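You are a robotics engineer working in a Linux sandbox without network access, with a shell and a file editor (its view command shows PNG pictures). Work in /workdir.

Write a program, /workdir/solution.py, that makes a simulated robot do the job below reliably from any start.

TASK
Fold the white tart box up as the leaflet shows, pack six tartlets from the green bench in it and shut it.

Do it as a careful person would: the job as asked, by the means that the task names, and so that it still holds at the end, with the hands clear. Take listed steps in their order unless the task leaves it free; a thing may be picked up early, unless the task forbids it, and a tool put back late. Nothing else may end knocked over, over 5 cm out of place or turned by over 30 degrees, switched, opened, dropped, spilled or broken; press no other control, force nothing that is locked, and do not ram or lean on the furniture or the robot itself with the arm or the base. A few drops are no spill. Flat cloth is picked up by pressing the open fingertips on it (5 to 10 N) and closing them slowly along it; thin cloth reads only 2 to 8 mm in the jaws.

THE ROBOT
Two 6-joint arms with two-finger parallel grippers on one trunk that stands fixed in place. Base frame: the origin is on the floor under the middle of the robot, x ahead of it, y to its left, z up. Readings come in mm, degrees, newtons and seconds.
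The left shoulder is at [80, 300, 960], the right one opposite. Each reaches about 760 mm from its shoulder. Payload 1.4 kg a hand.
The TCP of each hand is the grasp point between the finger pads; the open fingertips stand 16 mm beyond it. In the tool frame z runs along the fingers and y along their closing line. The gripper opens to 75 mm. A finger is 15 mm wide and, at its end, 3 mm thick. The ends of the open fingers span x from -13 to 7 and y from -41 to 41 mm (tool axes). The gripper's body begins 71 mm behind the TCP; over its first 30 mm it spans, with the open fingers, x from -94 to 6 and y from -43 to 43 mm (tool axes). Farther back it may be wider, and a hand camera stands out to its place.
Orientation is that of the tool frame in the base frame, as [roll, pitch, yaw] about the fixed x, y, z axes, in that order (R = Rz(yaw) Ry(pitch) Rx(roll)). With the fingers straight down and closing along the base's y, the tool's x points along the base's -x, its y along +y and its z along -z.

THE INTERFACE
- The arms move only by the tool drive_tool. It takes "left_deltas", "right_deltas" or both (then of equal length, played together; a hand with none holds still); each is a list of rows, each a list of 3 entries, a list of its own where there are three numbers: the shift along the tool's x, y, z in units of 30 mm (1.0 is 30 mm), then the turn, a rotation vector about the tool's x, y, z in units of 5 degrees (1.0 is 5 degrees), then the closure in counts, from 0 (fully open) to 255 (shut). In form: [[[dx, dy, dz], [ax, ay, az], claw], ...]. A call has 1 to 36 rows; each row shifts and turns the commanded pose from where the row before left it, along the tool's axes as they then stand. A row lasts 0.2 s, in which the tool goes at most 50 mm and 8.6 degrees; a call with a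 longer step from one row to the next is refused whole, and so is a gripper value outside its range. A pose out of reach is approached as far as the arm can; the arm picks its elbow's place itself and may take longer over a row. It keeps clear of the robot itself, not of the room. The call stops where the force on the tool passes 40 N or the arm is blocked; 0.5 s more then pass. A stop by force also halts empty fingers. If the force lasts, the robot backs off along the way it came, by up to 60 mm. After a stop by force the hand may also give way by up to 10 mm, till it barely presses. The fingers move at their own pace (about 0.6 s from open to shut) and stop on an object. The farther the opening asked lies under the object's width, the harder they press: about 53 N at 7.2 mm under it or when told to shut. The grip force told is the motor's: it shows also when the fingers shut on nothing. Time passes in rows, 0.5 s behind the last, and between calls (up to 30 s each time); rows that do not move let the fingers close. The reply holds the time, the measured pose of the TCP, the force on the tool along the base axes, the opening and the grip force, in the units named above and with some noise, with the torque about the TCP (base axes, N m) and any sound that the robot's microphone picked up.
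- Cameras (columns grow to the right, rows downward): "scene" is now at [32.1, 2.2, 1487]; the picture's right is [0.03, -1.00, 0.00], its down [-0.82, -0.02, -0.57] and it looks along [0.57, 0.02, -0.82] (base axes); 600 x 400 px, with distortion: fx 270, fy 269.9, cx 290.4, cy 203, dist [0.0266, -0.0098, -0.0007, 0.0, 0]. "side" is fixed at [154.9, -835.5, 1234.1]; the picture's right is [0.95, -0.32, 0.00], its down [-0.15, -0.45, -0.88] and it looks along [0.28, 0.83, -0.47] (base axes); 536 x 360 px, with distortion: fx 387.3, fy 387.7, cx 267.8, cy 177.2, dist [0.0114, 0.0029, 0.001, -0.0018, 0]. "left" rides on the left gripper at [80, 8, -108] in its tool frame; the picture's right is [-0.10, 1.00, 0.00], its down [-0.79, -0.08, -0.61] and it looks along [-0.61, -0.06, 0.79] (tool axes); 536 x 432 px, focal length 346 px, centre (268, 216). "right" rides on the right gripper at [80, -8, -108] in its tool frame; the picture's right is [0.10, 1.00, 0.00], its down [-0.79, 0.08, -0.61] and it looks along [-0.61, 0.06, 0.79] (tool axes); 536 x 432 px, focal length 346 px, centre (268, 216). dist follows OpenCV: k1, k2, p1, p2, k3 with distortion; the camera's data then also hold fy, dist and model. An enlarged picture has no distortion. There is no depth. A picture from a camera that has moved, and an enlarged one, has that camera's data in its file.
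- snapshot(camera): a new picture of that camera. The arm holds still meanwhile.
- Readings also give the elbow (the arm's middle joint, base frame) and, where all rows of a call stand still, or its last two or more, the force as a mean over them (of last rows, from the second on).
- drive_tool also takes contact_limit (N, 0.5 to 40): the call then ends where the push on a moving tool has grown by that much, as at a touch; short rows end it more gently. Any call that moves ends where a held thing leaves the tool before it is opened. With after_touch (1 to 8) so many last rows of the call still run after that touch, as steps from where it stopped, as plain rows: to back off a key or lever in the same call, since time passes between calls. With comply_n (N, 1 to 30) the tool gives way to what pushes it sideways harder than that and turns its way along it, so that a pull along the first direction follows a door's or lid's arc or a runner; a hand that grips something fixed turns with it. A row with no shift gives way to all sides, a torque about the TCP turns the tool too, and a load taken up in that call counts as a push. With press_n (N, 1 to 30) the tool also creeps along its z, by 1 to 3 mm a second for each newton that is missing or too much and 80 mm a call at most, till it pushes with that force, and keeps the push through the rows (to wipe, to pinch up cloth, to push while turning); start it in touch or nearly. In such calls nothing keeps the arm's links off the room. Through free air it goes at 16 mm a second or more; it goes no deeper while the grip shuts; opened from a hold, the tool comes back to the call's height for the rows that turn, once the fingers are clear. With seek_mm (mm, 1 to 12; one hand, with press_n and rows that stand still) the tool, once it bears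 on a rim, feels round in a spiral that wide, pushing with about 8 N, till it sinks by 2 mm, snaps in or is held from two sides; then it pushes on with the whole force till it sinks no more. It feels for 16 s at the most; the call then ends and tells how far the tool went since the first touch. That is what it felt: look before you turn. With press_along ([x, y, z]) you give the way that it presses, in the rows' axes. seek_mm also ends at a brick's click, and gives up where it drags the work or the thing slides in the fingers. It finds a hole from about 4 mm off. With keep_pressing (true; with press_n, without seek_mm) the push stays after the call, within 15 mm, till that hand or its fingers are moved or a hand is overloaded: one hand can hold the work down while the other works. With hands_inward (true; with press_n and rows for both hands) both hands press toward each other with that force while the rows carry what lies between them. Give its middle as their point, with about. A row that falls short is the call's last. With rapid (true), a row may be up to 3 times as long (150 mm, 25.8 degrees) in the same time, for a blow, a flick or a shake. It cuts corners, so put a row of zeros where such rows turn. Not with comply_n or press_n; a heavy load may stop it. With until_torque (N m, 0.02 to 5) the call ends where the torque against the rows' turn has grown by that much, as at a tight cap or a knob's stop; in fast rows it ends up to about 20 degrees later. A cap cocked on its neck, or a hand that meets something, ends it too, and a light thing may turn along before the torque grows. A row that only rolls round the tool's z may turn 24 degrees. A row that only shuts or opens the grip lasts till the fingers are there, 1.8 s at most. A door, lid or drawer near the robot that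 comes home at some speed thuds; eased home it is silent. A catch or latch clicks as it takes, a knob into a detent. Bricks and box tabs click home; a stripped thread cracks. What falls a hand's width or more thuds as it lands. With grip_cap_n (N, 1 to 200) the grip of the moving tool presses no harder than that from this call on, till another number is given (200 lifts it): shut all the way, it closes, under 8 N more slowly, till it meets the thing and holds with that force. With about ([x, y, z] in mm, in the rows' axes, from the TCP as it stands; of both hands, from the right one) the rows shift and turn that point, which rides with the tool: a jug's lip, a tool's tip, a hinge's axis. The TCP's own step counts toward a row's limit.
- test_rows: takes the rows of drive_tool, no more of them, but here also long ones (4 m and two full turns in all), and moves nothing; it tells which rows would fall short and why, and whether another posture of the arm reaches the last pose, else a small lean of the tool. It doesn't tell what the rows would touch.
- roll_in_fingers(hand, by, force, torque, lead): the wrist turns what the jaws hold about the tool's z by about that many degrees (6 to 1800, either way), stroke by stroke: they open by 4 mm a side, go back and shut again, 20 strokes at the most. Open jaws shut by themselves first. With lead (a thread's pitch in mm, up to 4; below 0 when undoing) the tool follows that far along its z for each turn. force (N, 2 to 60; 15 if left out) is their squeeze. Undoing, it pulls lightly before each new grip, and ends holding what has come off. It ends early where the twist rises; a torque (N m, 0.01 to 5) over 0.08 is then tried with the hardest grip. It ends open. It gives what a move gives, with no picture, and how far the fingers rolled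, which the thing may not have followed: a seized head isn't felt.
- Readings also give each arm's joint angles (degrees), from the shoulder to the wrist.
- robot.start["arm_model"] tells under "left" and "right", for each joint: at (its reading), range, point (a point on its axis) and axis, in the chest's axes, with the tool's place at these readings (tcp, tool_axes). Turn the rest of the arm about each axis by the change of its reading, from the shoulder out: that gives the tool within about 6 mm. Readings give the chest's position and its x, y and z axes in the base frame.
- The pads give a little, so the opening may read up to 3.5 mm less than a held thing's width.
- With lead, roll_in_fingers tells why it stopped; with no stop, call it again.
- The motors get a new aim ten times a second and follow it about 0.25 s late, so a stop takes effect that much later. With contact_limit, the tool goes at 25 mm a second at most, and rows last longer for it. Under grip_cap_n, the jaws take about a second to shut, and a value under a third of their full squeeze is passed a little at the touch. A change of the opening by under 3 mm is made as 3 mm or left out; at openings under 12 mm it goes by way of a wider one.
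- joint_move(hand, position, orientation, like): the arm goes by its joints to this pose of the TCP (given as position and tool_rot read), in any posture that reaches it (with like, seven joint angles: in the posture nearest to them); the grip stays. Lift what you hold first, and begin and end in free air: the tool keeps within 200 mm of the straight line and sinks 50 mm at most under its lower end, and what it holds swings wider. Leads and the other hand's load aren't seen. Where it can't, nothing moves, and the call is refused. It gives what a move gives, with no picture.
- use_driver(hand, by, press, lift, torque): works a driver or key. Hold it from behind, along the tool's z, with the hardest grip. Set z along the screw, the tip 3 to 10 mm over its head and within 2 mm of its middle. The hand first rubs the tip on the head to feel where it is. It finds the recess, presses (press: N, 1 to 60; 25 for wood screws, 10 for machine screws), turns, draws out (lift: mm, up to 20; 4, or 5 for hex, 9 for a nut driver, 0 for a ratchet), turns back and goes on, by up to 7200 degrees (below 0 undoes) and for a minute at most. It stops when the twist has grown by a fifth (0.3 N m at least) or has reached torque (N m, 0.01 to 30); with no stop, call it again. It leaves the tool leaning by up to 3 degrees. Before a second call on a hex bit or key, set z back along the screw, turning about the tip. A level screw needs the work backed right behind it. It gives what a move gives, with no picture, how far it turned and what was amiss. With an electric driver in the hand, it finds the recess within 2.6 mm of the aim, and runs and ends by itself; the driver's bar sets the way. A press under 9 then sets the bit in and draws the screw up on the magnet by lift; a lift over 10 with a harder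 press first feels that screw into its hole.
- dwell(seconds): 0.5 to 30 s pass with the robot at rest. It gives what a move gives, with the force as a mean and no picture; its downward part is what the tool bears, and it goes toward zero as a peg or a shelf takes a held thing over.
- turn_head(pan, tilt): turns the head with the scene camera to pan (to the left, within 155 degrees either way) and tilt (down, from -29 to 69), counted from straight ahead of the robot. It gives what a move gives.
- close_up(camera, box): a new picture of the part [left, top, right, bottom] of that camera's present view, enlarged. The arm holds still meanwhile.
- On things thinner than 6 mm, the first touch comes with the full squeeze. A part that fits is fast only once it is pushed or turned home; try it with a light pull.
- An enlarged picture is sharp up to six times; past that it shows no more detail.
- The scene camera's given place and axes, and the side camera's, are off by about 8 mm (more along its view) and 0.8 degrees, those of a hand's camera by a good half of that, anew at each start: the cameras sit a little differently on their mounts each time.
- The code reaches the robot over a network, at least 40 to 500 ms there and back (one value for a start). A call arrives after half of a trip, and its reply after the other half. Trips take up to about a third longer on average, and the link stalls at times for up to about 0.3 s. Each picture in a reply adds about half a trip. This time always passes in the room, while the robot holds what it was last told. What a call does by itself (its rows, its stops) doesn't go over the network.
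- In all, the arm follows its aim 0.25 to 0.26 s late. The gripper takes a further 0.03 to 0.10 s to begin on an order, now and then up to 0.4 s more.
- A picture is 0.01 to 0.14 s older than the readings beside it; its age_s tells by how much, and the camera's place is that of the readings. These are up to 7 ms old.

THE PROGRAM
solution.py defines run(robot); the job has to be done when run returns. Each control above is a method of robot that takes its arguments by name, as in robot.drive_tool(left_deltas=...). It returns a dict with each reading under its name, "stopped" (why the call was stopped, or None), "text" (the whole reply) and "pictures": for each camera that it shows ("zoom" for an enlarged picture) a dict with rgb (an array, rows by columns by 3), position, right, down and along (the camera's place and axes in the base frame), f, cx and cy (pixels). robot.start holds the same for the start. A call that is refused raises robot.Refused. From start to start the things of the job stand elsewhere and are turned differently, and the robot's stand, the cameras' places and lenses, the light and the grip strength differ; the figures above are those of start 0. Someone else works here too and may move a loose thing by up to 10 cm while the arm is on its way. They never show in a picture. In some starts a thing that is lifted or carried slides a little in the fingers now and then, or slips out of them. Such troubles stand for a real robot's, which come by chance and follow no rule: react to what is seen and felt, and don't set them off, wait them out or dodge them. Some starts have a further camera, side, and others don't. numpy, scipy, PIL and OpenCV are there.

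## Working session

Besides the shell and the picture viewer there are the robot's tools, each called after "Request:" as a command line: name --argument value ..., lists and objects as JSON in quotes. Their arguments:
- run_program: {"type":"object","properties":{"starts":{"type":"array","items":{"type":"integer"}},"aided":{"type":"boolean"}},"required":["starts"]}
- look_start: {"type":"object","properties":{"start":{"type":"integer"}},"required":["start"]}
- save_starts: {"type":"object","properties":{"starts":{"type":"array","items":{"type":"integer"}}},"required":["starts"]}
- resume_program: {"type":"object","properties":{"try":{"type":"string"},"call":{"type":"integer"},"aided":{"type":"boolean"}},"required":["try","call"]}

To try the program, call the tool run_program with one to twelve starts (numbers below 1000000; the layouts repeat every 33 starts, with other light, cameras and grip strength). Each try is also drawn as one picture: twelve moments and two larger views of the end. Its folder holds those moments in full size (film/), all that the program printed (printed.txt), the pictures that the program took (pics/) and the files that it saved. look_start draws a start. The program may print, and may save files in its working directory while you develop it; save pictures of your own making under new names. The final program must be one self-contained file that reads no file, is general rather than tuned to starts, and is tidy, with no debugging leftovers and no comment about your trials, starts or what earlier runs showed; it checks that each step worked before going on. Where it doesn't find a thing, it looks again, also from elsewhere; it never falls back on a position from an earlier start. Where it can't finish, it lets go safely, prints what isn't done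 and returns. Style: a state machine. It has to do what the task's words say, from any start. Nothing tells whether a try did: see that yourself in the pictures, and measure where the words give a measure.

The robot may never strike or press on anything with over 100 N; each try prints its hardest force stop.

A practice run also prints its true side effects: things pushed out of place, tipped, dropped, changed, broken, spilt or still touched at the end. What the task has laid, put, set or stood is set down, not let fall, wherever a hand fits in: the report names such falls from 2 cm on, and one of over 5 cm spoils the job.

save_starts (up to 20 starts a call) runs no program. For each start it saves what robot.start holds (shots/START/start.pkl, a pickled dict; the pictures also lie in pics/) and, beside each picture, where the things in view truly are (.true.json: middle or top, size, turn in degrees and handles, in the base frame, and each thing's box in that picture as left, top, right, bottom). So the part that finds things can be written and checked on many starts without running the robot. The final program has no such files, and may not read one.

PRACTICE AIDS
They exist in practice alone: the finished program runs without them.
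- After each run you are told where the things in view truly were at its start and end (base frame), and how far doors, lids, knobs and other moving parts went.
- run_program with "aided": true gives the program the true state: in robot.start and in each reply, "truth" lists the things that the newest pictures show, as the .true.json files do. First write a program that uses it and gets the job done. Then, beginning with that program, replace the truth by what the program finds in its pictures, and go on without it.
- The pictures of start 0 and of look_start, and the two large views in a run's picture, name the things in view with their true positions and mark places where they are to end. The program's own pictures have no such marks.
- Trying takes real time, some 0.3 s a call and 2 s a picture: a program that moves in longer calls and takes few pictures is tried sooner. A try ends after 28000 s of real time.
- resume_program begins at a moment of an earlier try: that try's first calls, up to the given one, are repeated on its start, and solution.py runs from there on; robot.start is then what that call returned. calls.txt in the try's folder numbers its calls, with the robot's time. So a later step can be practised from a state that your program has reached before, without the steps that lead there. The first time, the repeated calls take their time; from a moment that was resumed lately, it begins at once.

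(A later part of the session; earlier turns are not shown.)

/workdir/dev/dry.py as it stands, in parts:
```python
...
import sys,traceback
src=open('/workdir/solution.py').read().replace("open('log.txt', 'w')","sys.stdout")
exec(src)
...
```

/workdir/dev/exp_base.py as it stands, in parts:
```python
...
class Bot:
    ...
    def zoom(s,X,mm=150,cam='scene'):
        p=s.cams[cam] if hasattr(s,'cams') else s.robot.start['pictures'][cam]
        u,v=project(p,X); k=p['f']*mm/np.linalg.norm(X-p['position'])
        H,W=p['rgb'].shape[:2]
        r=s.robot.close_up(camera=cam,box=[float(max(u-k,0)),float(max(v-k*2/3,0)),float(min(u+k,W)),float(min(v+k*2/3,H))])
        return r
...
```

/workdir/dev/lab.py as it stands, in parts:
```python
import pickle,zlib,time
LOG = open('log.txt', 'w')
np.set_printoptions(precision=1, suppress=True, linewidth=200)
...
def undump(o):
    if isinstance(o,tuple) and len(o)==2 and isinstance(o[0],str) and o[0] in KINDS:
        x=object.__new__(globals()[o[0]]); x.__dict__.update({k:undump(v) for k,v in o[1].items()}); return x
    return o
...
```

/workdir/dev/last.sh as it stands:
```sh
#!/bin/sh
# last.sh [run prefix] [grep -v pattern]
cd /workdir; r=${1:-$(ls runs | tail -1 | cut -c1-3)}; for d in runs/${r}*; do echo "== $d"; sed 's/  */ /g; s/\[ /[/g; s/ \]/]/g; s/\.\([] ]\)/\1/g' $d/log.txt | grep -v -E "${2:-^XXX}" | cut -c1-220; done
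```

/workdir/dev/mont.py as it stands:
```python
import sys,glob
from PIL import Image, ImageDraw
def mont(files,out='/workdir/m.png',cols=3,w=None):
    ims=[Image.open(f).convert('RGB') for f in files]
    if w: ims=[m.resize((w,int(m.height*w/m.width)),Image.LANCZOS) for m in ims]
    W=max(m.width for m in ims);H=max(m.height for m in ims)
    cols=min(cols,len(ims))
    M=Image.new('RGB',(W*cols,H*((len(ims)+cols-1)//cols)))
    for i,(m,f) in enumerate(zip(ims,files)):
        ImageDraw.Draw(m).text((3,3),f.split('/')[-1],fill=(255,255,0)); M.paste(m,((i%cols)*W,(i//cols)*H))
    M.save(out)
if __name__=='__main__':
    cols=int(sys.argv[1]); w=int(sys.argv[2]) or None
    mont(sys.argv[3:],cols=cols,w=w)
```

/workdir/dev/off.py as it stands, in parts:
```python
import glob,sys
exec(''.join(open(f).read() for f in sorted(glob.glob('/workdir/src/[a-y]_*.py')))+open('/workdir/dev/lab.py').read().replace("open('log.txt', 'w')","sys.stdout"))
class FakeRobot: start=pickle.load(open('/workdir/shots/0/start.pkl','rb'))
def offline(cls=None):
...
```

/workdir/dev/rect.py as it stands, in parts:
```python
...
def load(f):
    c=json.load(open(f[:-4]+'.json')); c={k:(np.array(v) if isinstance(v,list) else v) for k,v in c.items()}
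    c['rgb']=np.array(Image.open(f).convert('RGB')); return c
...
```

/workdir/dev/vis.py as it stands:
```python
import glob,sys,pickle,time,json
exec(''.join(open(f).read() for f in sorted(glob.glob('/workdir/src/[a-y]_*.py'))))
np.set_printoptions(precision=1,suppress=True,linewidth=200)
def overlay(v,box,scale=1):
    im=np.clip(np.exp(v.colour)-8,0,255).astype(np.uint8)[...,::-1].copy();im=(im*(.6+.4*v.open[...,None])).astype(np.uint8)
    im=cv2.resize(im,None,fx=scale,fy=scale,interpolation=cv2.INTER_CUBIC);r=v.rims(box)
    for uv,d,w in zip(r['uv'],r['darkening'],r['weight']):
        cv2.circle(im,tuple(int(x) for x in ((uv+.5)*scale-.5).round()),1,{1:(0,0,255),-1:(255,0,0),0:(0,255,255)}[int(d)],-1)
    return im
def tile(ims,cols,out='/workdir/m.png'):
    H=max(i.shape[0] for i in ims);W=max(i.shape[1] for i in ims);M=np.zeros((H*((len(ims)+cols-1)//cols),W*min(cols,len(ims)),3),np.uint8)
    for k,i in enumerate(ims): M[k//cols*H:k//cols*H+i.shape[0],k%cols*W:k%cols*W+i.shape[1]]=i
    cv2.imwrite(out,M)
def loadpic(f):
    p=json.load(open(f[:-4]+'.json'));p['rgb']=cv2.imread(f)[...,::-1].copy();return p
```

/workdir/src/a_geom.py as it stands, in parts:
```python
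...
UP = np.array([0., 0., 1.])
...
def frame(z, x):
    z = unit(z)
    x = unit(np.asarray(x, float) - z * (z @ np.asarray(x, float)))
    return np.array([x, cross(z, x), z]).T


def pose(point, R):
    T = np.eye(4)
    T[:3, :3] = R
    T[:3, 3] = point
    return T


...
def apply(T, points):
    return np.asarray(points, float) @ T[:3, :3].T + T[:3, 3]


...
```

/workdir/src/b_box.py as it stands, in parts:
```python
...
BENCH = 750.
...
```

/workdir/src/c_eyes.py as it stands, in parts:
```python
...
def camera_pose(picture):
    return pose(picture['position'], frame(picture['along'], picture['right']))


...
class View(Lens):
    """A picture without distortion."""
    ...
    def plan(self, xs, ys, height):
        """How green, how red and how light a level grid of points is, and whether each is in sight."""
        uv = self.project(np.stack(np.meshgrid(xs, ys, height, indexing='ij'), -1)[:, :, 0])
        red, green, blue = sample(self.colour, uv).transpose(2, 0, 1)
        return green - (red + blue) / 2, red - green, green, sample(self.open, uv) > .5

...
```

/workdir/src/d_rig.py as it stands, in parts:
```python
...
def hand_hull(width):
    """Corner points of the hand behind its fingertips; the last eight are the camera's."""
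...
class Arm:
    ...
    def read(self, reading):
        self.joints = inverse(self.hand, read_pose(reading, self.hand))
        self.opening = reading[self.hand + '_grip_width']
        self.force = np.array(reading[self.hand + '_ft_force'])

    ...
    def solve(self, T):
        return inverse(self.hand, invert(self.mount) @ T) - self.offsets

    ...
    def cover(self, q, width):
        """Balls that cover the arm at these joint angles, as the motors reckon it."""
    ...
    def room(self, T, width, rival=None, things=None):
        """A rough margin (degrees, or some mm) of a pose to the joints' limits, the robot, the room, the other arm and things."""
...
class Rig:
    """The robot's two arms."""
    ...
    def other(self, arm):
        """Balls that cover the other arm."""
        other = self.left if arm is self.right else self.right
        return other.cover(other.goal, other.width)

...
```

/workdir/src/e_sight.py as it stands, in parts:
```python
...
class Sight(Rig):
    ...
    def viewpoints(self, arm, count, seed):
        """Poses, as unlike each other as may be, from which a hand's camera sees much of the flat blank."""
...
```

View /workdir/m.png

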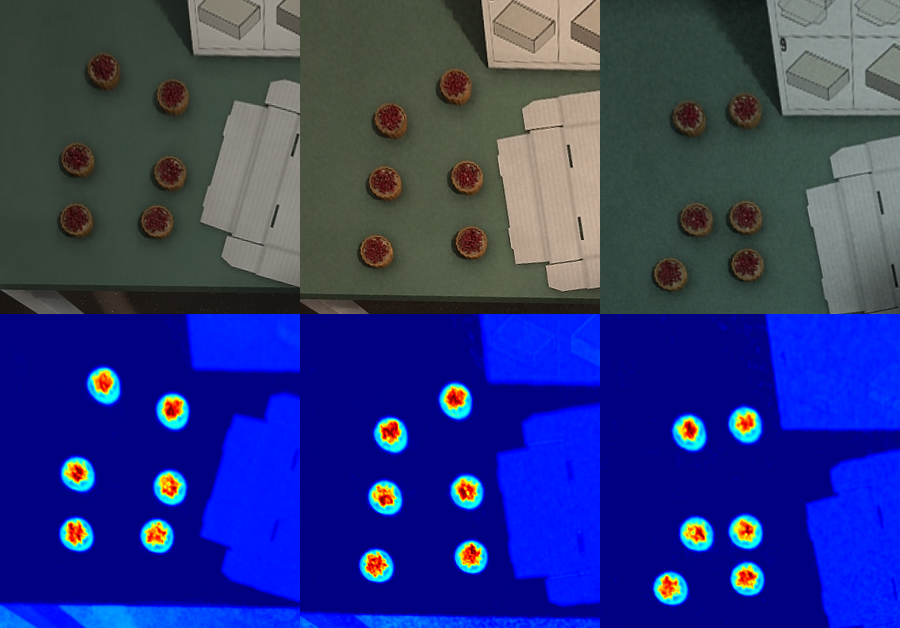

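```bash
cd /workdir; cat > dev/t.py <<'E'
exec(open('/workdir/dev/vis.py').read())
import zlib
for d in '6','10':
    m=pickle.load(open(f'/workdir/runs/083_start{d}/marks.pkl','rb'));st=pickle.loads(zlib.decompress(m[81][1]))
    f=sorted(glob.glob(f'/workdir/runs/083_start{d}/pics/*zoom.png'))[-1]
    p=loadpic(f);v=View(p,camera_pose(p)@st['eye_errors']['scene'])
    T=apply(st['G'],np.array(st['_truth'][2])[:,:3])[:,:2]
    xs,ys=np.arange(270,720,1.5),np.arange(-50,400,1.5)
    for h,thr in (19,.55),(19,.45),(17,.55),(12,.28),(10,.28),(12,.22):
        g,r,l,seen=v.plan(xs,ys,BENCH+h);r=r-np.median(r[seen])
        red=cv2.morphologyEx((r>thr).astype(np.uint8),cv2.MORPH_CLOSE,np.ones((5,5)))
        _,_,stats,mid=cv2.connectedComponentsWithStats(red)
        F=np.array([[xs[0]+i*1.5,ys[0]+j*1.5,a*2.25] for (*_,w,t,a),(j,i) in zip(stats[1:],mid[1:]) if a*2.25>380 and max(w,t)*1.5<70])
        e=F[:,:2]-T[cdist(F[:,:2],T).argmin(1)]
        print(d,h,thr,len(F),e.mean(0),e.std(0),F[:,2].mean())
E
python3 dev/t.py
```

```text
6 19 0.55 6 [ 0.3 -1.2] [0.8 0.8] 1056.0
6 19 0.45 6 [-3.1 -2.7] [1.4 1.5] 1519.5
6 17 0.55 6 [ 1.6 -0.7] [0.6 0.8] 1059.375
6 12 0.28 6 [ 0.8 -0.6] [0.8 0.7] 2055.75
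6 10 0.28 6 [ 2. -0.] [0.5 0.6] 2067.0
6 12 0.22 7 [ 12.5 -28.6] [28.3 68.4] 1988.6785714285713
10 19 0.55 6 [-2.3 -2.1] [0.5 0.4] 955.5
10 19 0.45 6 [-4.7 -3.1] [1.7 1. ] 1371.375
10 17 0.55 6 [-1.1 -1.4] [0.4 0.3] 964.125
10 12 0.28 6 [-1.4 -1.3] [0.8 0.3] 2002.5
10 10 0.28 6 [-0.5 -0.6] [0.5 0.2] 2022.75
10 12 0.22 7 [  5.  -31.2] [15.6 73.2] 1896.4285714285713
```

```bash
cd /workdir; grep -l click runs/0[5-7]*/log.txt; for r in 063 066 067 068; do dev/last.sh $r | cut -c1-170 | head -24; sed -n '/def main/,$p' runs/${r}*/solution.py | head -22 | cut -c1-220; done
```

```text
runs/063_start0/log.txt
runs/067_start0/log.txt
== runs/063_start0
20 r tips [-85 -68 51] err [1 4 -5] F [-1 0 22] w 0.0 g 41 box[367 -213] y180 t0 ns=88 fw=90 wt=58 iw=120 fs=88
cap5 l tips [34 -78 33] [34 -69 33] err [-7 3 1] F [-3 5 -3] w 8.9 g 7 box[366 -213] y180 t0 ns=88 fw=90 wt=59 iw=119 fs=88
30 r tips [-82 -68 44] err [4 5 -12] F [-3 1 29] w 0.0 g 41 box[366 -213] y179 t0 ns=88 fw=90 wt=67 iw=112 fs=88
 !! heard: click, click
w12 l tips [36 -79 32] [36 -66 32] err [-6 3 1] F [-0 -0 0] w 12.6 g 0 box[366 -213] y179 t0 ns=89 fw=90 wt=82 iw=97 fs=89
down l tips [40 -81 8] [40 -68 8] err [-3 1 -14] F [-1 2 4] w 12.6 g 1 box[366 -212] y179 t0 ns=89 fw=90 wt=86 iw=94 fs=89
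35 r tips [-82 -66 40] err [4 6 -15] F [-5 -0 35] w 0.0 g 41 box[366 -212] y179 t0 ns=89 fw=90 wt=90 iw=90 fs=89
w16 l tips [41 -84 4] [41 -68 4] err [-2 -1 -18] F [-0 0 5] w 15.5 g 1 box[366 -212] y179 t0 ns=89 fw=90 wt=92 iw=89 fs=89
w22 l tips [40 -90 5] [40 -68 5] err [-3 -3 -17] F [-1 4 1] w 21.5 g 0 box[366 -212] y179 t0 ns=90 fw=90 wt=94 iw=87 fs=90
w0 l tips [40 -77 5] [40 -69 5] err [-3 -0 -17] F [-2 3 -0] w 8.5 g 54 box[365 -210] y178 t0 ns=90 fw=90 wt=94 iw=87 fs=90
dwell r tips [-81 -65 40] err [4 6 -15] F [-5 -0 36] w 0.0 g 40 box[365 -210] y178 t0 ns=90 fw=90 wt=94 iw=86 fs=90
def main(s):
    s.watch=('near side','far side','front wall','wall top','inner wall')
    L,R=s.left,s.right;T=shift(z=-9)@R.aim
    s.move(R,T,push=(0,0,-20),rest=2);s.show(R,'20')
    s.move(L,L.aim,width=0,rest=4,grip_cap_n=5,yielding=True);s.show(L,'cap5')
    s.move(R,T,push=(0,0,-30),rest=2);s.show(R,'30')
    s.move(L,L.aim,width=12,rest=4,grip_cap_n=200,yielding=True);s.show(L,'w12')
    s.move(L,shift(z=-10)@L.aim,push=(0,0,-6),rest=2,yielding=True);s.show(L,'down')
    s.move(R,T,push=(0,0,-35),rest=2);s.show(R,'35')
    s.move(L,L.aim,width=16,rest=4,yielding=True);s.show(L,'w16')
    s.move(L,L.aim,width=22,push=(0,0,0),rest=4,yielding=True);s.show(L,'w22')
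    s.move(L,L.aim,width=0,rest=4,yielding=True);s.show(L,'w0')
    s.robot.dwell(seconds=20);s.show(R,'dwell')
    s.robot.close_up(camera='right',box=[168,100,368,260]);s.robot.close_up(camera='left',box=[168,100,368,260])

X.main=main
== runs/066_start0
(-85, 0, 8) 3.8
26 r tips [-82 -75 45] err [3 2 -9] F [2 -1 28] w 0.0 g 41 box[366 -213] y179 t1 ns=88 fw=91 wt=57 iw=122 fs=88
12 l tips [36 -78 32] [36 -65 32] err [-7 4 0] F [1 -0 -0] w 12.6 g 2 box[366 -212] y179 t0 ns=88 fw=90 wt=71 iw=100 fs=88
down l tips [36 -78 27] [36 -65 28] err [-7 3 15] F [0 1 7] w 12.6 g 3 box[366 -212] y179 t0 ns=88 fw=90 wt=71 iw=100 fs=88
7 l tips [36 -78 27] [36 -65 27] err [-7 3 14] F [-0 2 9] w 12.6 g 4 box[366 -212] y179 t0 ns=88 fw=90 wt=71 iw=100 fs=88
open l tips [37 -78 13] [37 -64 13] err [-6 2 0] F [-0 0 5] w 14.4 g 10 box[365 -211] y178 t0 ns=88 fw=90 wt=72 iw=100 fs=88
 r tips [-83 -73 45] err [3 3 -9] F [3 -1 27] w 0.0 g 41 box[365 -211] y178 t0 ns=88 fw=90 wt=72 iw=100 fs=88
12 l tips [37 -78 13] [37 -64 13] err [-6 2 0] F [0 0 5] w 14.4 g 9 box[365 -211] y178 t0 ns=88 fw=90 wt=72 iw=100 fs=88
open l tips [37 -78 13] [37 -64 13] err [-6 2 0] F [-1 0 6] w 14.4 g 9 box[365 -211] y178 t0 ns=88 fw=90 wt=72 iw=101 fs=88
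 r tips [-82 -73 42] err [4 3 -12] F [1 -2 32] w 0.0 g 40 box[365 -211] y178 t0 ns=88 fw=90 wt=72 iw=101 fs=88
FAILED Setback('stopped in row 7 (right hand): the arm was blocked; the commanded pose is now the measured one') ['main:943', 'press_top:851', 'move:439', 'send:414']
def main(s):
    s.watch=('near side','far side','front wall','wall top','inner wall');s.clicks=0
    L=s.left
    s.move(L,L.aim,width=0,rest=4,grip_cap_n=200,yielding=True)
    s.press_top();log(s.clicks)
    s.move(L,L.aim,width=0,rest=4,grip_cap_n=30,yielding=True);s.show(L)
    s.look();s.mark('locked')

X.main=main
== runs/067_start0
(-85, 0, 8) 3.8
26 r tips [-82 -74 45] err [4 2 -10] F [-1 -1 29] w 0.0 g 41 box[366 -213] y179 t1 ns=87.9 fw=90.6 wt=57.5 iw=121.7 fs=87.9
12 l tips [35 -78 32] [35 -65 32] err [-7 4 0] F [-0 0 -0] w 12.6 g 2 box[365 -212] y179 t0 ns=88.4 fw=90.2 wt=71.2 iw=100.4 fs=88.4
down l tips [35 -78 27] [35 -65 27] err [-7 3 15] F [0 1 8] w 12.6 g 3 box[365 -212] y179 t0 ns=88.4 fw=90.2 wt=71.3 iw=100.3 fs=88.4
MARK onfloor 181
25 l tips [35 -78 27] [35 -66 27] err [-7 3 14] F [-0 2 10] w 11.8 g 21 box[365 -212] y179 t0 ns=88.4 fw=90.4 wt=70.8 iw=101.1 fs=88.4
open l tips [35 -78 27] [35 -66 27] err [-7 3 14] F [-1 3 11] w 11.8 g 21 box[365 -212] y179 t0 ns=88.4 fw=90.5 wt=70.5 iw=101.6 fs=88.4
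35 l tips [35 -78 27] [35 -66 27] err [-7 3 14] F [-2 2 12] w 11.5 g 31 box[365 -212] y179 t0 ns=88.4 fw=90.5 wt=69.9 iw=103.1 fs=88.4
 !! heard: click, click
open l tips [37 -81 13] [37 -68 13] err [-5 1 0] F [-1 1 3] w 12.9 g 0 box[365 -212] y179 t0 ns=88.9 fw=90.3 wt=81.6 iw=97.5 fs=88.9
2
 l tips [37 -78 12] [37 -69 12] err [-5 0 -1] F [2 -3 6] w 8.9 g 34 box[365 -211] y179 t0 ns=88.9 fw=89.6 wt=81.4 iw=99.1 fs=88.9
look box[365 -211] y179 t0 ns=88.9 fw=89.6 wt=81.4 iw=99.1 fs=88.9
MARK locked 189
def main(s):
    s.watch=('near side','far side','front wall','wall top','inner wall');s.clicks=0;s.dec=1
    L=s.left
    s.move(L,L.aim,width=0,rest=4,grip_cap_n=200,yielding=True)
    s.press_top();log(s.clicks)
    s.move(L,L.aim,width=0,rest=4,grip_cap_n=30,yielding=True);s.show(L)
    s.look();s.mark('locked')

X.main=main
== runs/068_start0
look box[366 -211] y179 t0 ns=89 fs=89 fbe=-9
far back ear -9.4 (0, 90, -1, 0) 9.2
grip ('near side', -35, 30, -1) 11.1
FAILED Setback('there is no clear way for the hand') ['main:1006', 'back_ear:999', 'reach:552', 'travel:495']
def main(s):
    s.watch=('near side','far side','near back ear','far back ear','back wall','lid','flap');s.dec=0
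    L=s.left
    s.ungrip(L,26)
    s.back_ear('far back ear','near side')
    s.back_ear('near back ear','far side')
    s.reach(L,pose([330,130,900],frame([0,-.3,-1],[-1,.3,0])),0);s.look();s.mark('ears')
    s.raise_back();s.look();s.mark('back')

X.main=main
```

```bash
cd /workdir; python3 - <<'E'
import json,glob,collections,numpy as np,pickle
exec(open('dev/vis.py').read())
D=collections.defaultdict(list)
for n in range(20):
  for f in glob.glob(f'/workdir/shots/{n}/pics/*.true.json'):
    t=json.load(open(f));t=t if isinstance(t,list) else t.get('things',t)
    for x in t:
        if 'tart' not in x['name']: D[x['name']].append((x.get('centre') or x.get('top') or [0,0,0])+list(x.get('size',[0,0,0]))[:3])
for k,v in D.items():
    v=np.array([x for x in v if len(x)==6]);
    if len(v):print(k,len(v),v.min(0)[:3],v.max(0)[:3],v.max(0)[3:])
for n in range(20):
    r=pickle.load(open(f'shots/{n}/start.pkl','rb'));s=Rig(type('R',(),{'start':r}))
    print(n,[ (a.pose[:3,3].round().tolist(),round(a.room(a.pose,75,s.other(a)),1)) for a in (s.left,s.right)]) if n%3==1 else 0
for z in 900,930,960:
    T=pose([240,500,z],frame(-UP,[-1,-.5,0]));print(z,s.left.solve(T),s.left.room(T,75))
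E
```

```text
1 [([305.0, 145.0, 960.0], np.float64(16.4)), ([302.0, -138.0, 998.0], np.float64(7.7))]
4 [([308.0, 124.0, 1001.0], np.float64(6.5)), ([354.0, -174.0, 959.0], np.float64(14.2))]
7 [([301.0, 145.0, 959.0], np.float64(16.8)), ([318.0, -98.0, 960.0], np.float64(14.1))]
10 [([329.0, 215.0, 996.0], np.float64(8.7)), ([269.0, -10.0, 961.0], np.float64(11.9))]
13 [([353.0, 180.0, 959.0], np.float64(15.0)), ([264.0, -56.0, 961.0], np.float64(15.1))]
16 [([296.0, 411.0, 961.0], np.float64(16.1)), ([317.0, -235.0, 1006.0], np.float64(6.2))]
19 [([279.0, 441.0, 1011.0], np.float64(5.1)), ([363.0, -218.0, 982.0], np.float64(10.0))]
900 [-45.   11.1 110.8  58.1  90.  -18.5] 29.946344738074103
930 [-45.    9.4 105.8  64.8  90.  -18.5] 23.214864506774603
960 [-45.    8.5 100.   71.5  90.  -18.5] 16.478137992190156
```

```bash
cd /workdir; python3 dev/mont.py 2 600 runs/083_start10/pics/007_scene.png runs/083_start6/pics/007_scene.png
```

```text
(no output)
```

View /workdir/m.png

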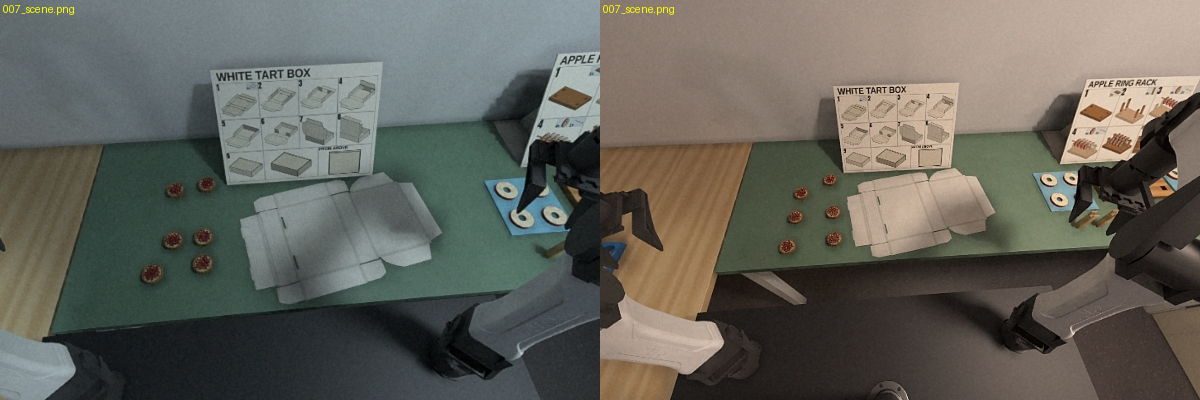

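```bash
cd /workdir; tail -3 runs/083_start0/calls.txt | cut -c1-300; cat > dev/t.py <<'E'
exec(open('/workdir/dev/vis.py').read())
import zlib
exec(open('/workdir/dev/lab.py').read().replace("open('log.txt', 'w')","sys.stdout"))
m=pickle.load(open(f'/workdir/runs/083_start0/marks.pkl','rb'));st=pickle.loads(zlib.decompress(m[10][1]))
s=object.__new__(Sight);s.__dict__.update({k:undump(v) for k,v in st.items()});s.robot=type('R',(),{'start':pickle.load(open('/workdir/shots/0/start.pkl','rb'))})
for T in s.viewpoints(s.right,11,0):
    q=s.right.solve(T);b=s.right.cover(q,0);i=np.argmin(np.hypot(b[:,0],b[:,1])-b[:,3]);h=apply(T,hand_hull(0))
    print(T[:3,3],q,b[i],h[:,0].min(),round(s.right.room(T,0),1))
E
python3 dev/t.py
```

```text
40 67.3 s drive_tool
41 68.6 s dwell
42 68.8 s snapshot
[ 434.  -322.7  927.7] [  -3.3    7.   112.    45.6   76.4 -109.1] [  80.  -301.1  960.    50. ] 335.28750666666264 8.9
[451.4  -2.3 957.4] [  51.8   42.6   63.7   70.4  122.1 -108.4] [ 182.7 -143.9 1154.4   50. ] 298.0560201255475 9.6
[ 289.5 -179.7  987. ] [ 64.2 -22.4 144.4  38.4 139.1 -89.2] [ 129.2 -157.  1124.9   54. ] 92.97908578999733 28.6
[ 180.7 -337.9  950.4] [-66.4  -5.6 135.   79.6  49.7 -21.6] [  57.6 -294.6 1222.7   50. ] 46.4429852862736 8.4
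[ 200.8 -160.   962.8] [ 72.    4.2 115.9  76.9 124.3   4.9] [ 147.2  -32.5 1152.1   54. ] 85.92773868809246 11.1
[ 249.2 -266.8  949.1] [ 20.5 -15.3 125.4  62.3 103.8   6.2] [  95.  -286.9 1255.2   60. ] 123.43691520082866 25.7
[ 259.3 -273.5  885.2] [-22.5 -21.4 151.7  32.9  60.7  29.5] [ -10.4 -270.9 1205.9   50. ] 124.7990191925631 21.0
[ 369.9 -311.2  908.4] [-23.1  33.4  94.5  73.5  57.1  34.1] [  78.4 -307.9  960.    50. ] 311.22364074672566 14.5
[374.2 -30.  884.5] [34.4 37.  78.5 68.2 89.3 90.4] [ 164.  -228.9 1100.5   50. ] 303.7220391939268 19.8
[ 359.7 -211.2  906.5] [-13.8   4.7 150.4  -0.9  37.8 102.1] [  79.4 -304.8  960.    50. ] 241.5468608667158 15.9
[ 549.1 -100.1  884.6] [  7.3  64.2  43.8  76.4  51.5 108.5] [  79.8 -297.5  960.    50. ] 492.8816996299604 9.5
```

```bash
cd /workdir; for r in 069 074 075 076; do echo "## $r"; sed -n '/def main/,$p' runs/${r}*/solution.py | head -22 | cut -c1-260; dev/last.sh $r 'tips' | cut -c1-150 | head -20; done; dev/last.sh 082 look | cut -c1-170
```

```text
## 069
def main(s):
    s.watch=('near side','far side','near back ear','far back ear','back wall','lid','flap');s.dec=0
    L=s.left
    s.ungrip(L,26)
    s.back_ear('far back ear','near side')
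    s.back_ear('near back ear','far side')
    s.reach(L,pose([330,130,900],frame([0,-.3,-1],[-1,.3,0])),0);s.look();s.mark('ears')
    s.raise_back();s.look();s.mark('back')

X.main=main
== runs/069_start0
look box[366 -211] y179 t0 ns=89 fs=89 fbe=-9
far back ear -9.4 (0, 90, -1, 0) 9.2
grip ('near side', -35, 30, -1) 11.1
look box[366 -209] y180 t0 ns=90 fs=89 fbe=-9
look box[366 -211] y180 t0 ns=90 fs=90 fbe=88
look box[366 -211] y180 t0 ns=90 fs=90 fbe=88
near back ear -0.9 (0, 90, -1, 0) 9.2
grip ('far side', -35, 50, 1) 10.5
look box[365 -211] y181 t0 ns=90 fs=90 fbe=88
look box[365 -211] y180 t0 ns=90 nbe=88 fs=90 fbe=88
look box[365 -211] y180 t0 ns=90 nbe=88 fs=90 fbe=88
MARK ears 242
FAILED Setback('no pose of the hand will do for raising the back wall') ['main:1010', 'raise_back:905', 'best:534']
## 074
def main(s):
    s.watch=('near wing','far wing','back wall','lid','flap');s.dec=0
    L,R=s.left,s.right
    PITCH=shift(y=-80)@spin([1,0,0],15)@shift(y=80)
    W2=pose([420,-160,750],turn(UP,125))@PITCH;W=pose([380,-200,750],turn(UP,180))
    b2=Box(W2,s.box.angles);b1=Box(W,s.box.angles)
    sw=np.vstack([R.sweep(s.plan_lid_fold(b2,n,155)[1][::3],20) for n in('near wing','far wing')])
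    sf=R.sweep(s.plan_lid_fold(b1,'flap',120)[1][::3],20)
    s.reach(R,pose([400,-420,1010],frame([0,0,-1],[-1,0,0])),30)
    T=s.plan_grip(L,['near side'],s.other(L),[(W2,sw),(W,sf)])
    s.grip(L,T,'');s.look();s.carry_tray(L,W2);s.look();s.mark('turned')
    for n in('far wing','near wing'):
        s.fold_on_lid(n,155,30);s.look()
    s.reach(R,pose([400,-420,1050],frame([0,0,-1],[-1,0,0])),30)
    s.mark('wings')
    s.carry_tray(L,W);s.look()
    s.fold_on_lid('flap',120,0);s.look();s.mark('flap')

X.main=main
== runs/074_start0
near wing (0, 0, (38, 82, 1)) 9.2
far wing (0, 0, (38, 82, 1)) 9.2
flap (15, 0, (0, -25, -1)) 7.8
FAILED Setback('there is no clear way for the hand') ['main:1080', 'reach:562', 'travel:505']
## 075
def main(s):
    s.watch=('near wing','far wing','back wall','lid','flap');s.dec=0
    L,R=s.left,s.right
    PITCH=shift(y=-80)@spin([1,0,0],15)@shift(y=80)
    W2=pose([420,-160,750],turn(UP,125))@PITCH;W=pose([410,-170,750],turn(UP,168))
    b2=Box(W2,s.box.angles);b1=Box(W,s.box.angles)
    sw=np.vstack([R.sweep(s.plan_lid_fold(b2,n,155)[1][::3],20) for n in('near wing','far wing')])
    sf=R.sweep(s.plan_lid_fold(b1,'flap',120)[1][::3],20)
    s.reach(R,pose([420,-380,960],frame([.3,0,-1],[-1,0,0])),30)
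    T=s.plan_grip(L,['front wall'],[(W2,sw),(W,sf)])
    s.grip(L,T,'');s.look();s.carry_tray(L,W2);s.look();s.mark('turned')
    for n in('far wing','near wing'):
        s.fold_on_lid(n,155,30);s.look()
    s.reach(R,pose([420,-480,1000],frame([.5,-.2,-1],[-1,0,0])),30)
    s.mark('wings')
    s.carry_tray(L,W);s.look()
    s.fold_on_lid('flap',120,0);s.look();s.mark('flap')

X.main=main
== runs/075_start0
near wing (0, 0, (38, 82, 1)) 9.2
far wing (0, 0, (38, 82, 1)) 9.2
flap (0, 0, (0, -25, -1)) 10.0
grip ('front wall', 18, 30, 1) 10.9
look box[367 -204] y181 t0 bw=39
 ~moved [55 44] drive_tool ['carry_tray:978']
look box[421 -160] y126 t15 bw=39
MARK turned 267
far wing (0, 0, (38, 82, 1)) 9.2
look box[420 -160] y126 t15 bw=39 fw=151 f=-14
look box[421 -160] y126 t15 bw=39 fw=91
near wing (0, 0, (38, 82, 1)) 9.2
look box[419 -160] y125 t16 bw=39 nw=151 fw=91 f=-11
look box[419 -160] y125 t16 bw=39 nw=91 fw=91
MARK wings 296
 ~moved [-10 -10] drive_tool ['carry_tray:978']
look box[409 -170] y168 t1 bw=38 nw=91 fw=91
flap (0, 0, (0, -25, -1)) 10.0
 !! right hand out of reach, approached as far as the arm can: row 20 (row 20: the arm would meet the other arm; short by 5.0 mm and 6.0 degrees)
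## 076
def main(s):
    import re
    L,R=s.left,s.right;rg=np.random.default_rng(1);D=[]
    for a in(L,R): a.offsets=np.zeros(6);a.mount=np.eye(4)
    s.jump(R,pose([380,-380,960],frame([0,0,-1],[-1,0,0])))
    for LT in(pose([400,-60,880],frame([0,-.2,-1],[-1,0,0])),pose([420,-100,870],frame([.3,-.6,-1],[0,1,0])),pose([380,-40,870],frame([.2,-.1,-1],[-.3,-1,0])),pose([430,-120,870],frame([0,-1,-1],[-1,0,0]))):
        if L.room(LT,0)<1: log('skip',L.solve(LT));continue
        s.jump(L,LT);s.move(L,LT,width=3,rest=3);A=L.balls(L.pose,3);n=0
        for it in range(4000):
            if n>=110: break
            q=rg.uniform([-60,-10,30,-85,20,-115],[0,70,150,85,160,115]);T=R.place(q)
            if T[2,2]>.1 or T[2,3]<800 or R.room(T,75)<2 or not -25<gap_between(R.balls(T,75),A)<10: continue
            P=[R.place(q+[k,0,0,0,0,0]) for k in np.linspace(24,0,35)]
            if gap_between(R.balls(P[0],75),A)<70 or min(R.room(p,75) for p in P[::6])<2: continue
            rows=[]
            for a,b in zip([R.command]+P,P):
                st=invert(a)@b;rows.append([(st[:3,3]/30).tolist(),(rotvec(st[:3,:3])/5).tolist(),0])
            try: r=s.robot.test_rows(right_deltas=rows)
            except s.robot.Refused as e: continue
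            n+=1
            if len(D)<2: log(r['text'][:600])
            D.append((L.joints.copy(),[R.solve(p) for p in P],r['text']))
== runs/076_start0
0
== runs/082_start0
flap at -8.0 111.3
tucking the flap in (0, 0, 1) 10.0
ready l tips [-2 -79 120] err [-1 1 -1] F [-11 2 -3] w 0.0 g 40 box[416 -165] y169 t0 nbe=91 bw=90 l=61 f=56
tuck[-0 0.3 0.2] l tips [0 -75 107] err [1 -4 -5] F [1 -2 4] w 0.0 g 41 box[416 -165] y169 t0 nbe=91 bw=90 l=62 f=58
tuck[0.1 0 0.2] l tips [0 -67 97] err [0 -6 -1] F [-0 -3 5] w 0.0 g 41 box[417 -165] y169 t0 nbe=91 bw=90 l=63 f=79
tuck[0.4 -1.7 -0.3] l tips [-6 -58 91] err [-6 -5 -0] F [-2 -5 4] w 0.0 g 41 box[417 -166] y169 t0 nbe=91 bw=86 l=72 f=88
tuck[-0 -3.1 -0.7] l tips [-3 -60 77] err [-4 -4 -2] F [-2 -4 4] w 0.0 g 41 box[417 -167] y169 t0 nbe=91 bw=85 l=74 f=94
tuck[-0.2 -4.1 -1] l tips [-3 -60 67] err [-3 -0 -2] F [-1 -4 4] w 0.0 g 41 box[417 -167] y169 t0 nbe=91 bw=85 l=74 f=98
MARK tucked 354
down[-1.9 -0.2 0.4] r tips [3 42 66] [4 83 27] err [0 0 2] F [1 3 7] w 56.2 g 1 box[417 -167] y169 t0 nbe=91 bw=85 l=75 f=98
down[-1.5 1 0.1] r tips [4 41 61] [5 82 22] err [1 -0 3] F [-1 4 8] w 56.2 g 2 box[417 -167] y169 t0 nbe=91 bw=86 l=80 f=98
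down[-0.8 2.2 -0.7] r tips [4 41 61] [5 81 21] err [1 -1 5] F [1 5 11] w 56.6 g 2 box[417 -167] y169 t0 nbe=91 bw=86 l=80 f=98
off l tips [-6 -99 72] err [-3 0 -1] F [-9 2 -3] w 0.0 g 41 box[416 -160] y169 t0 nbe=91 bw=86 l=81 f=92
pressed l tips [-3 -44 46] err [-1 -1 -6] F [-2 -1 8] w 0.0 g 41 box[416 -159] y169 t0 nbe=91 bw=88 l=95 f=85
MARK pressed 365
alone l tips [-3 -44 45] err [-1 -1 -6] F [-3 -0 9] w 0.0 g 41 box[416 -159] y169 t0 nbe=91 bw=88 l=95 f=85
box[416 -160] y169 t0 nbe=91 bw=88 l=95 f=85
box[416 -160] y169 t0 nbe=91 bw=88 l=95 f=85
box[416 -160] y169 t0 nbe=91 bw=88 l=95 f=85
```

```bash
cd /workdir; for r in 078 079; do echo "## $r"; sed -n '/def main/,$p' runs/${r}*/solution.py | head -12 | cut -c1-260; dev/last.sh $r 'tips' | cut -c1-150 | head -12; done; dev/last.sh 081 'look' | cut -c1-170 | head -14; for r in 051 063; do grep -h -E "^look|prise" runs/${r}*/log.txt | head -8 | cut -c1-170; done; grep -o '"name": "goal[^}]*' start0/pics/000_scene.true.json shots/0/pics/*scene*.true.json 2>/dev/null | head -3 | cut -c1-300
```

```text
## 078
def main(s):
    s.watch=('near wing','far wing','back wall','lid','flap');s.dec=0
    L,R=s.left,s.right
    W=pose([410,-170,750],turn(UP,168))
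    s.carry_tray(L,W);s.look()
    s.fold_on_lid('flap',110,0);s.reach(R,pose([420,-480,1000],frame([.5,-.2,-1],[-1,0,0])),30);s.ungrip(L,26);s.look();s.mark('flap')
    s.shut_lid()

X.main=main
== runs/078_start0
 ~moved [-10 -10] drive_tool ['carry_tray:980']
look box[409 -170] y168 t1 bw=38 nw=91 fw=91
flap (0, -15, (0, -25, -1)) 9.1
look box[414 -168] y169 t0 bw=38 nw=91 fw=91 f=108
look box[413 -170] y169 t0 bw=38 nw=91 fw=91 f=56
MARK flap 313
pushing the lid over (0, -12, -1) 8.8
tucking the flap in (0, 0, 1) 10.0
look box[415 -166] y169 t0 bw=54 nw=91 fw=91 f=56
look box[415 -166] y169 t1 bw=87 nw=91 fw=91 l=4 f=56
look box[412 -163] y167 t0 bw=91 nw=91 fw=91 l=57 f=56
## 079
def main(s):
    s.watch=('near back ear','back wall','lid','flap');s.quiet=True
    s.shut_lid();log(s.state())

X.main=main
== runs/079_start0
pushing the lid over (0, -12, -1) 8.8
backing the front wall (0, 0, 1) 10.0
MARK lid 338
tucking the flap in (0, 24, 1) 7.6
 ~moved [12 5] drive_tool ['tuck_flap:1032', 'track:447']
FAILED Setback('stopped in row 4 (left hand): the arm was blocked; the commanded pose is now the measured one') ['main:1133', 'shut_lid:1019', 'tuck_f
== runs/081_start0
flap at -8.0 111.3
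tucking the flap in (0, 0, 1) 10.0
ready l tips [-2 -78 124] err [-1 1 3] F [0 0 -5] w 0.0 g 40 box[416 -165] y169 t0 nbe=91 bw=90 l=61 f=56
tuck[-0.1 -0 -0.2] l tips [-1 -73 107] err [0 -1 -6] F [11 -4 2] w 0.0 g 40 box[416 -165] y169 t0 nbe=91 bw=90 l=62 f=58
tuck[0.2 0.1 0.1] l tips [-2 -67 98] err [-1 -6 -0] F [-1 -3 4] w 0.0 g 40 box[416 -165] y169 t0 nbe=91 bw=90 l=64 f=74
tuck[0.8 -2.5 -0.5] l tips [-9 -57 92] err [-7 -4 1] F [-1 -4 4] w 0.0 g 41 box[416 -165] y169 t0 nbe=91 bw=85 l=73 f=87
tuck[-0 -3.4 -0.9] l tips [-4 -59 76] err [-4 -4 -4] F [-1 -4 4] w 0.0 g 40 box[417 -166] y169 t0 nbe=91 bw=85 l=74 f=97
tuck[-0.3 -4 -1] l tips [-3 -59 66] err [-3 -0 -1] F [-1 -3 4] w 0.0 g 41 box[417 -166] y169 t0 nbe=91 bw=85 l=74 f=100
tuck[-0.5 -3.8 -0.8] l tips [-0 -60 58] err [-1 -0 -3] F [-1 -3 3] w 0.0 g 40 box[417 -166] y169 t0 nbe=91 bw=85 l=74 f=90
MARK tucked 356
down r tips [3 43 66] [4 84 27] err [1 1 -4] F [0 2 9] w 56.2 g 2 box[417 -166] y169 t0 nbe=91 bw=85 l=74 f=90
off l tips [1 -88 88] err [-1 -3 -23] F [7 -3 -3] w 0.0 g 41 box[417 -166] y168 t0 nbe=90 bw=88 l=69 f=40
pressed l tips [2 -76 49] err [0 -16 0] F [3 -5 12] w 0.0 g 41 box[417 -167] y168 t0 nbe=89 bw=86 l=77 f=71
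look box[ 371. -226.] y180 t0 ns=72 fs=70
look box[ 370. -216.] y180 t0 ns=79 fs=70
look box[ 373. -212.] y180 t0 ns=78 fs=82 ffe=-9
look box[ 373. -212.] y180 t0 ns=78 fs=82 ffe=-9
look box[ 373. -213.] y180 t0 ns=78 fs=82 ffe=-9
look box[ 374. -214.] y180 t0 ns=78 fs=82 ffe=78
look box[ 374. -214.] y180 t0 ns=78 fs=82 ffe=78
look box[ 374. -214.] y180 t0 ns=78 fs=82 ffe=78
```

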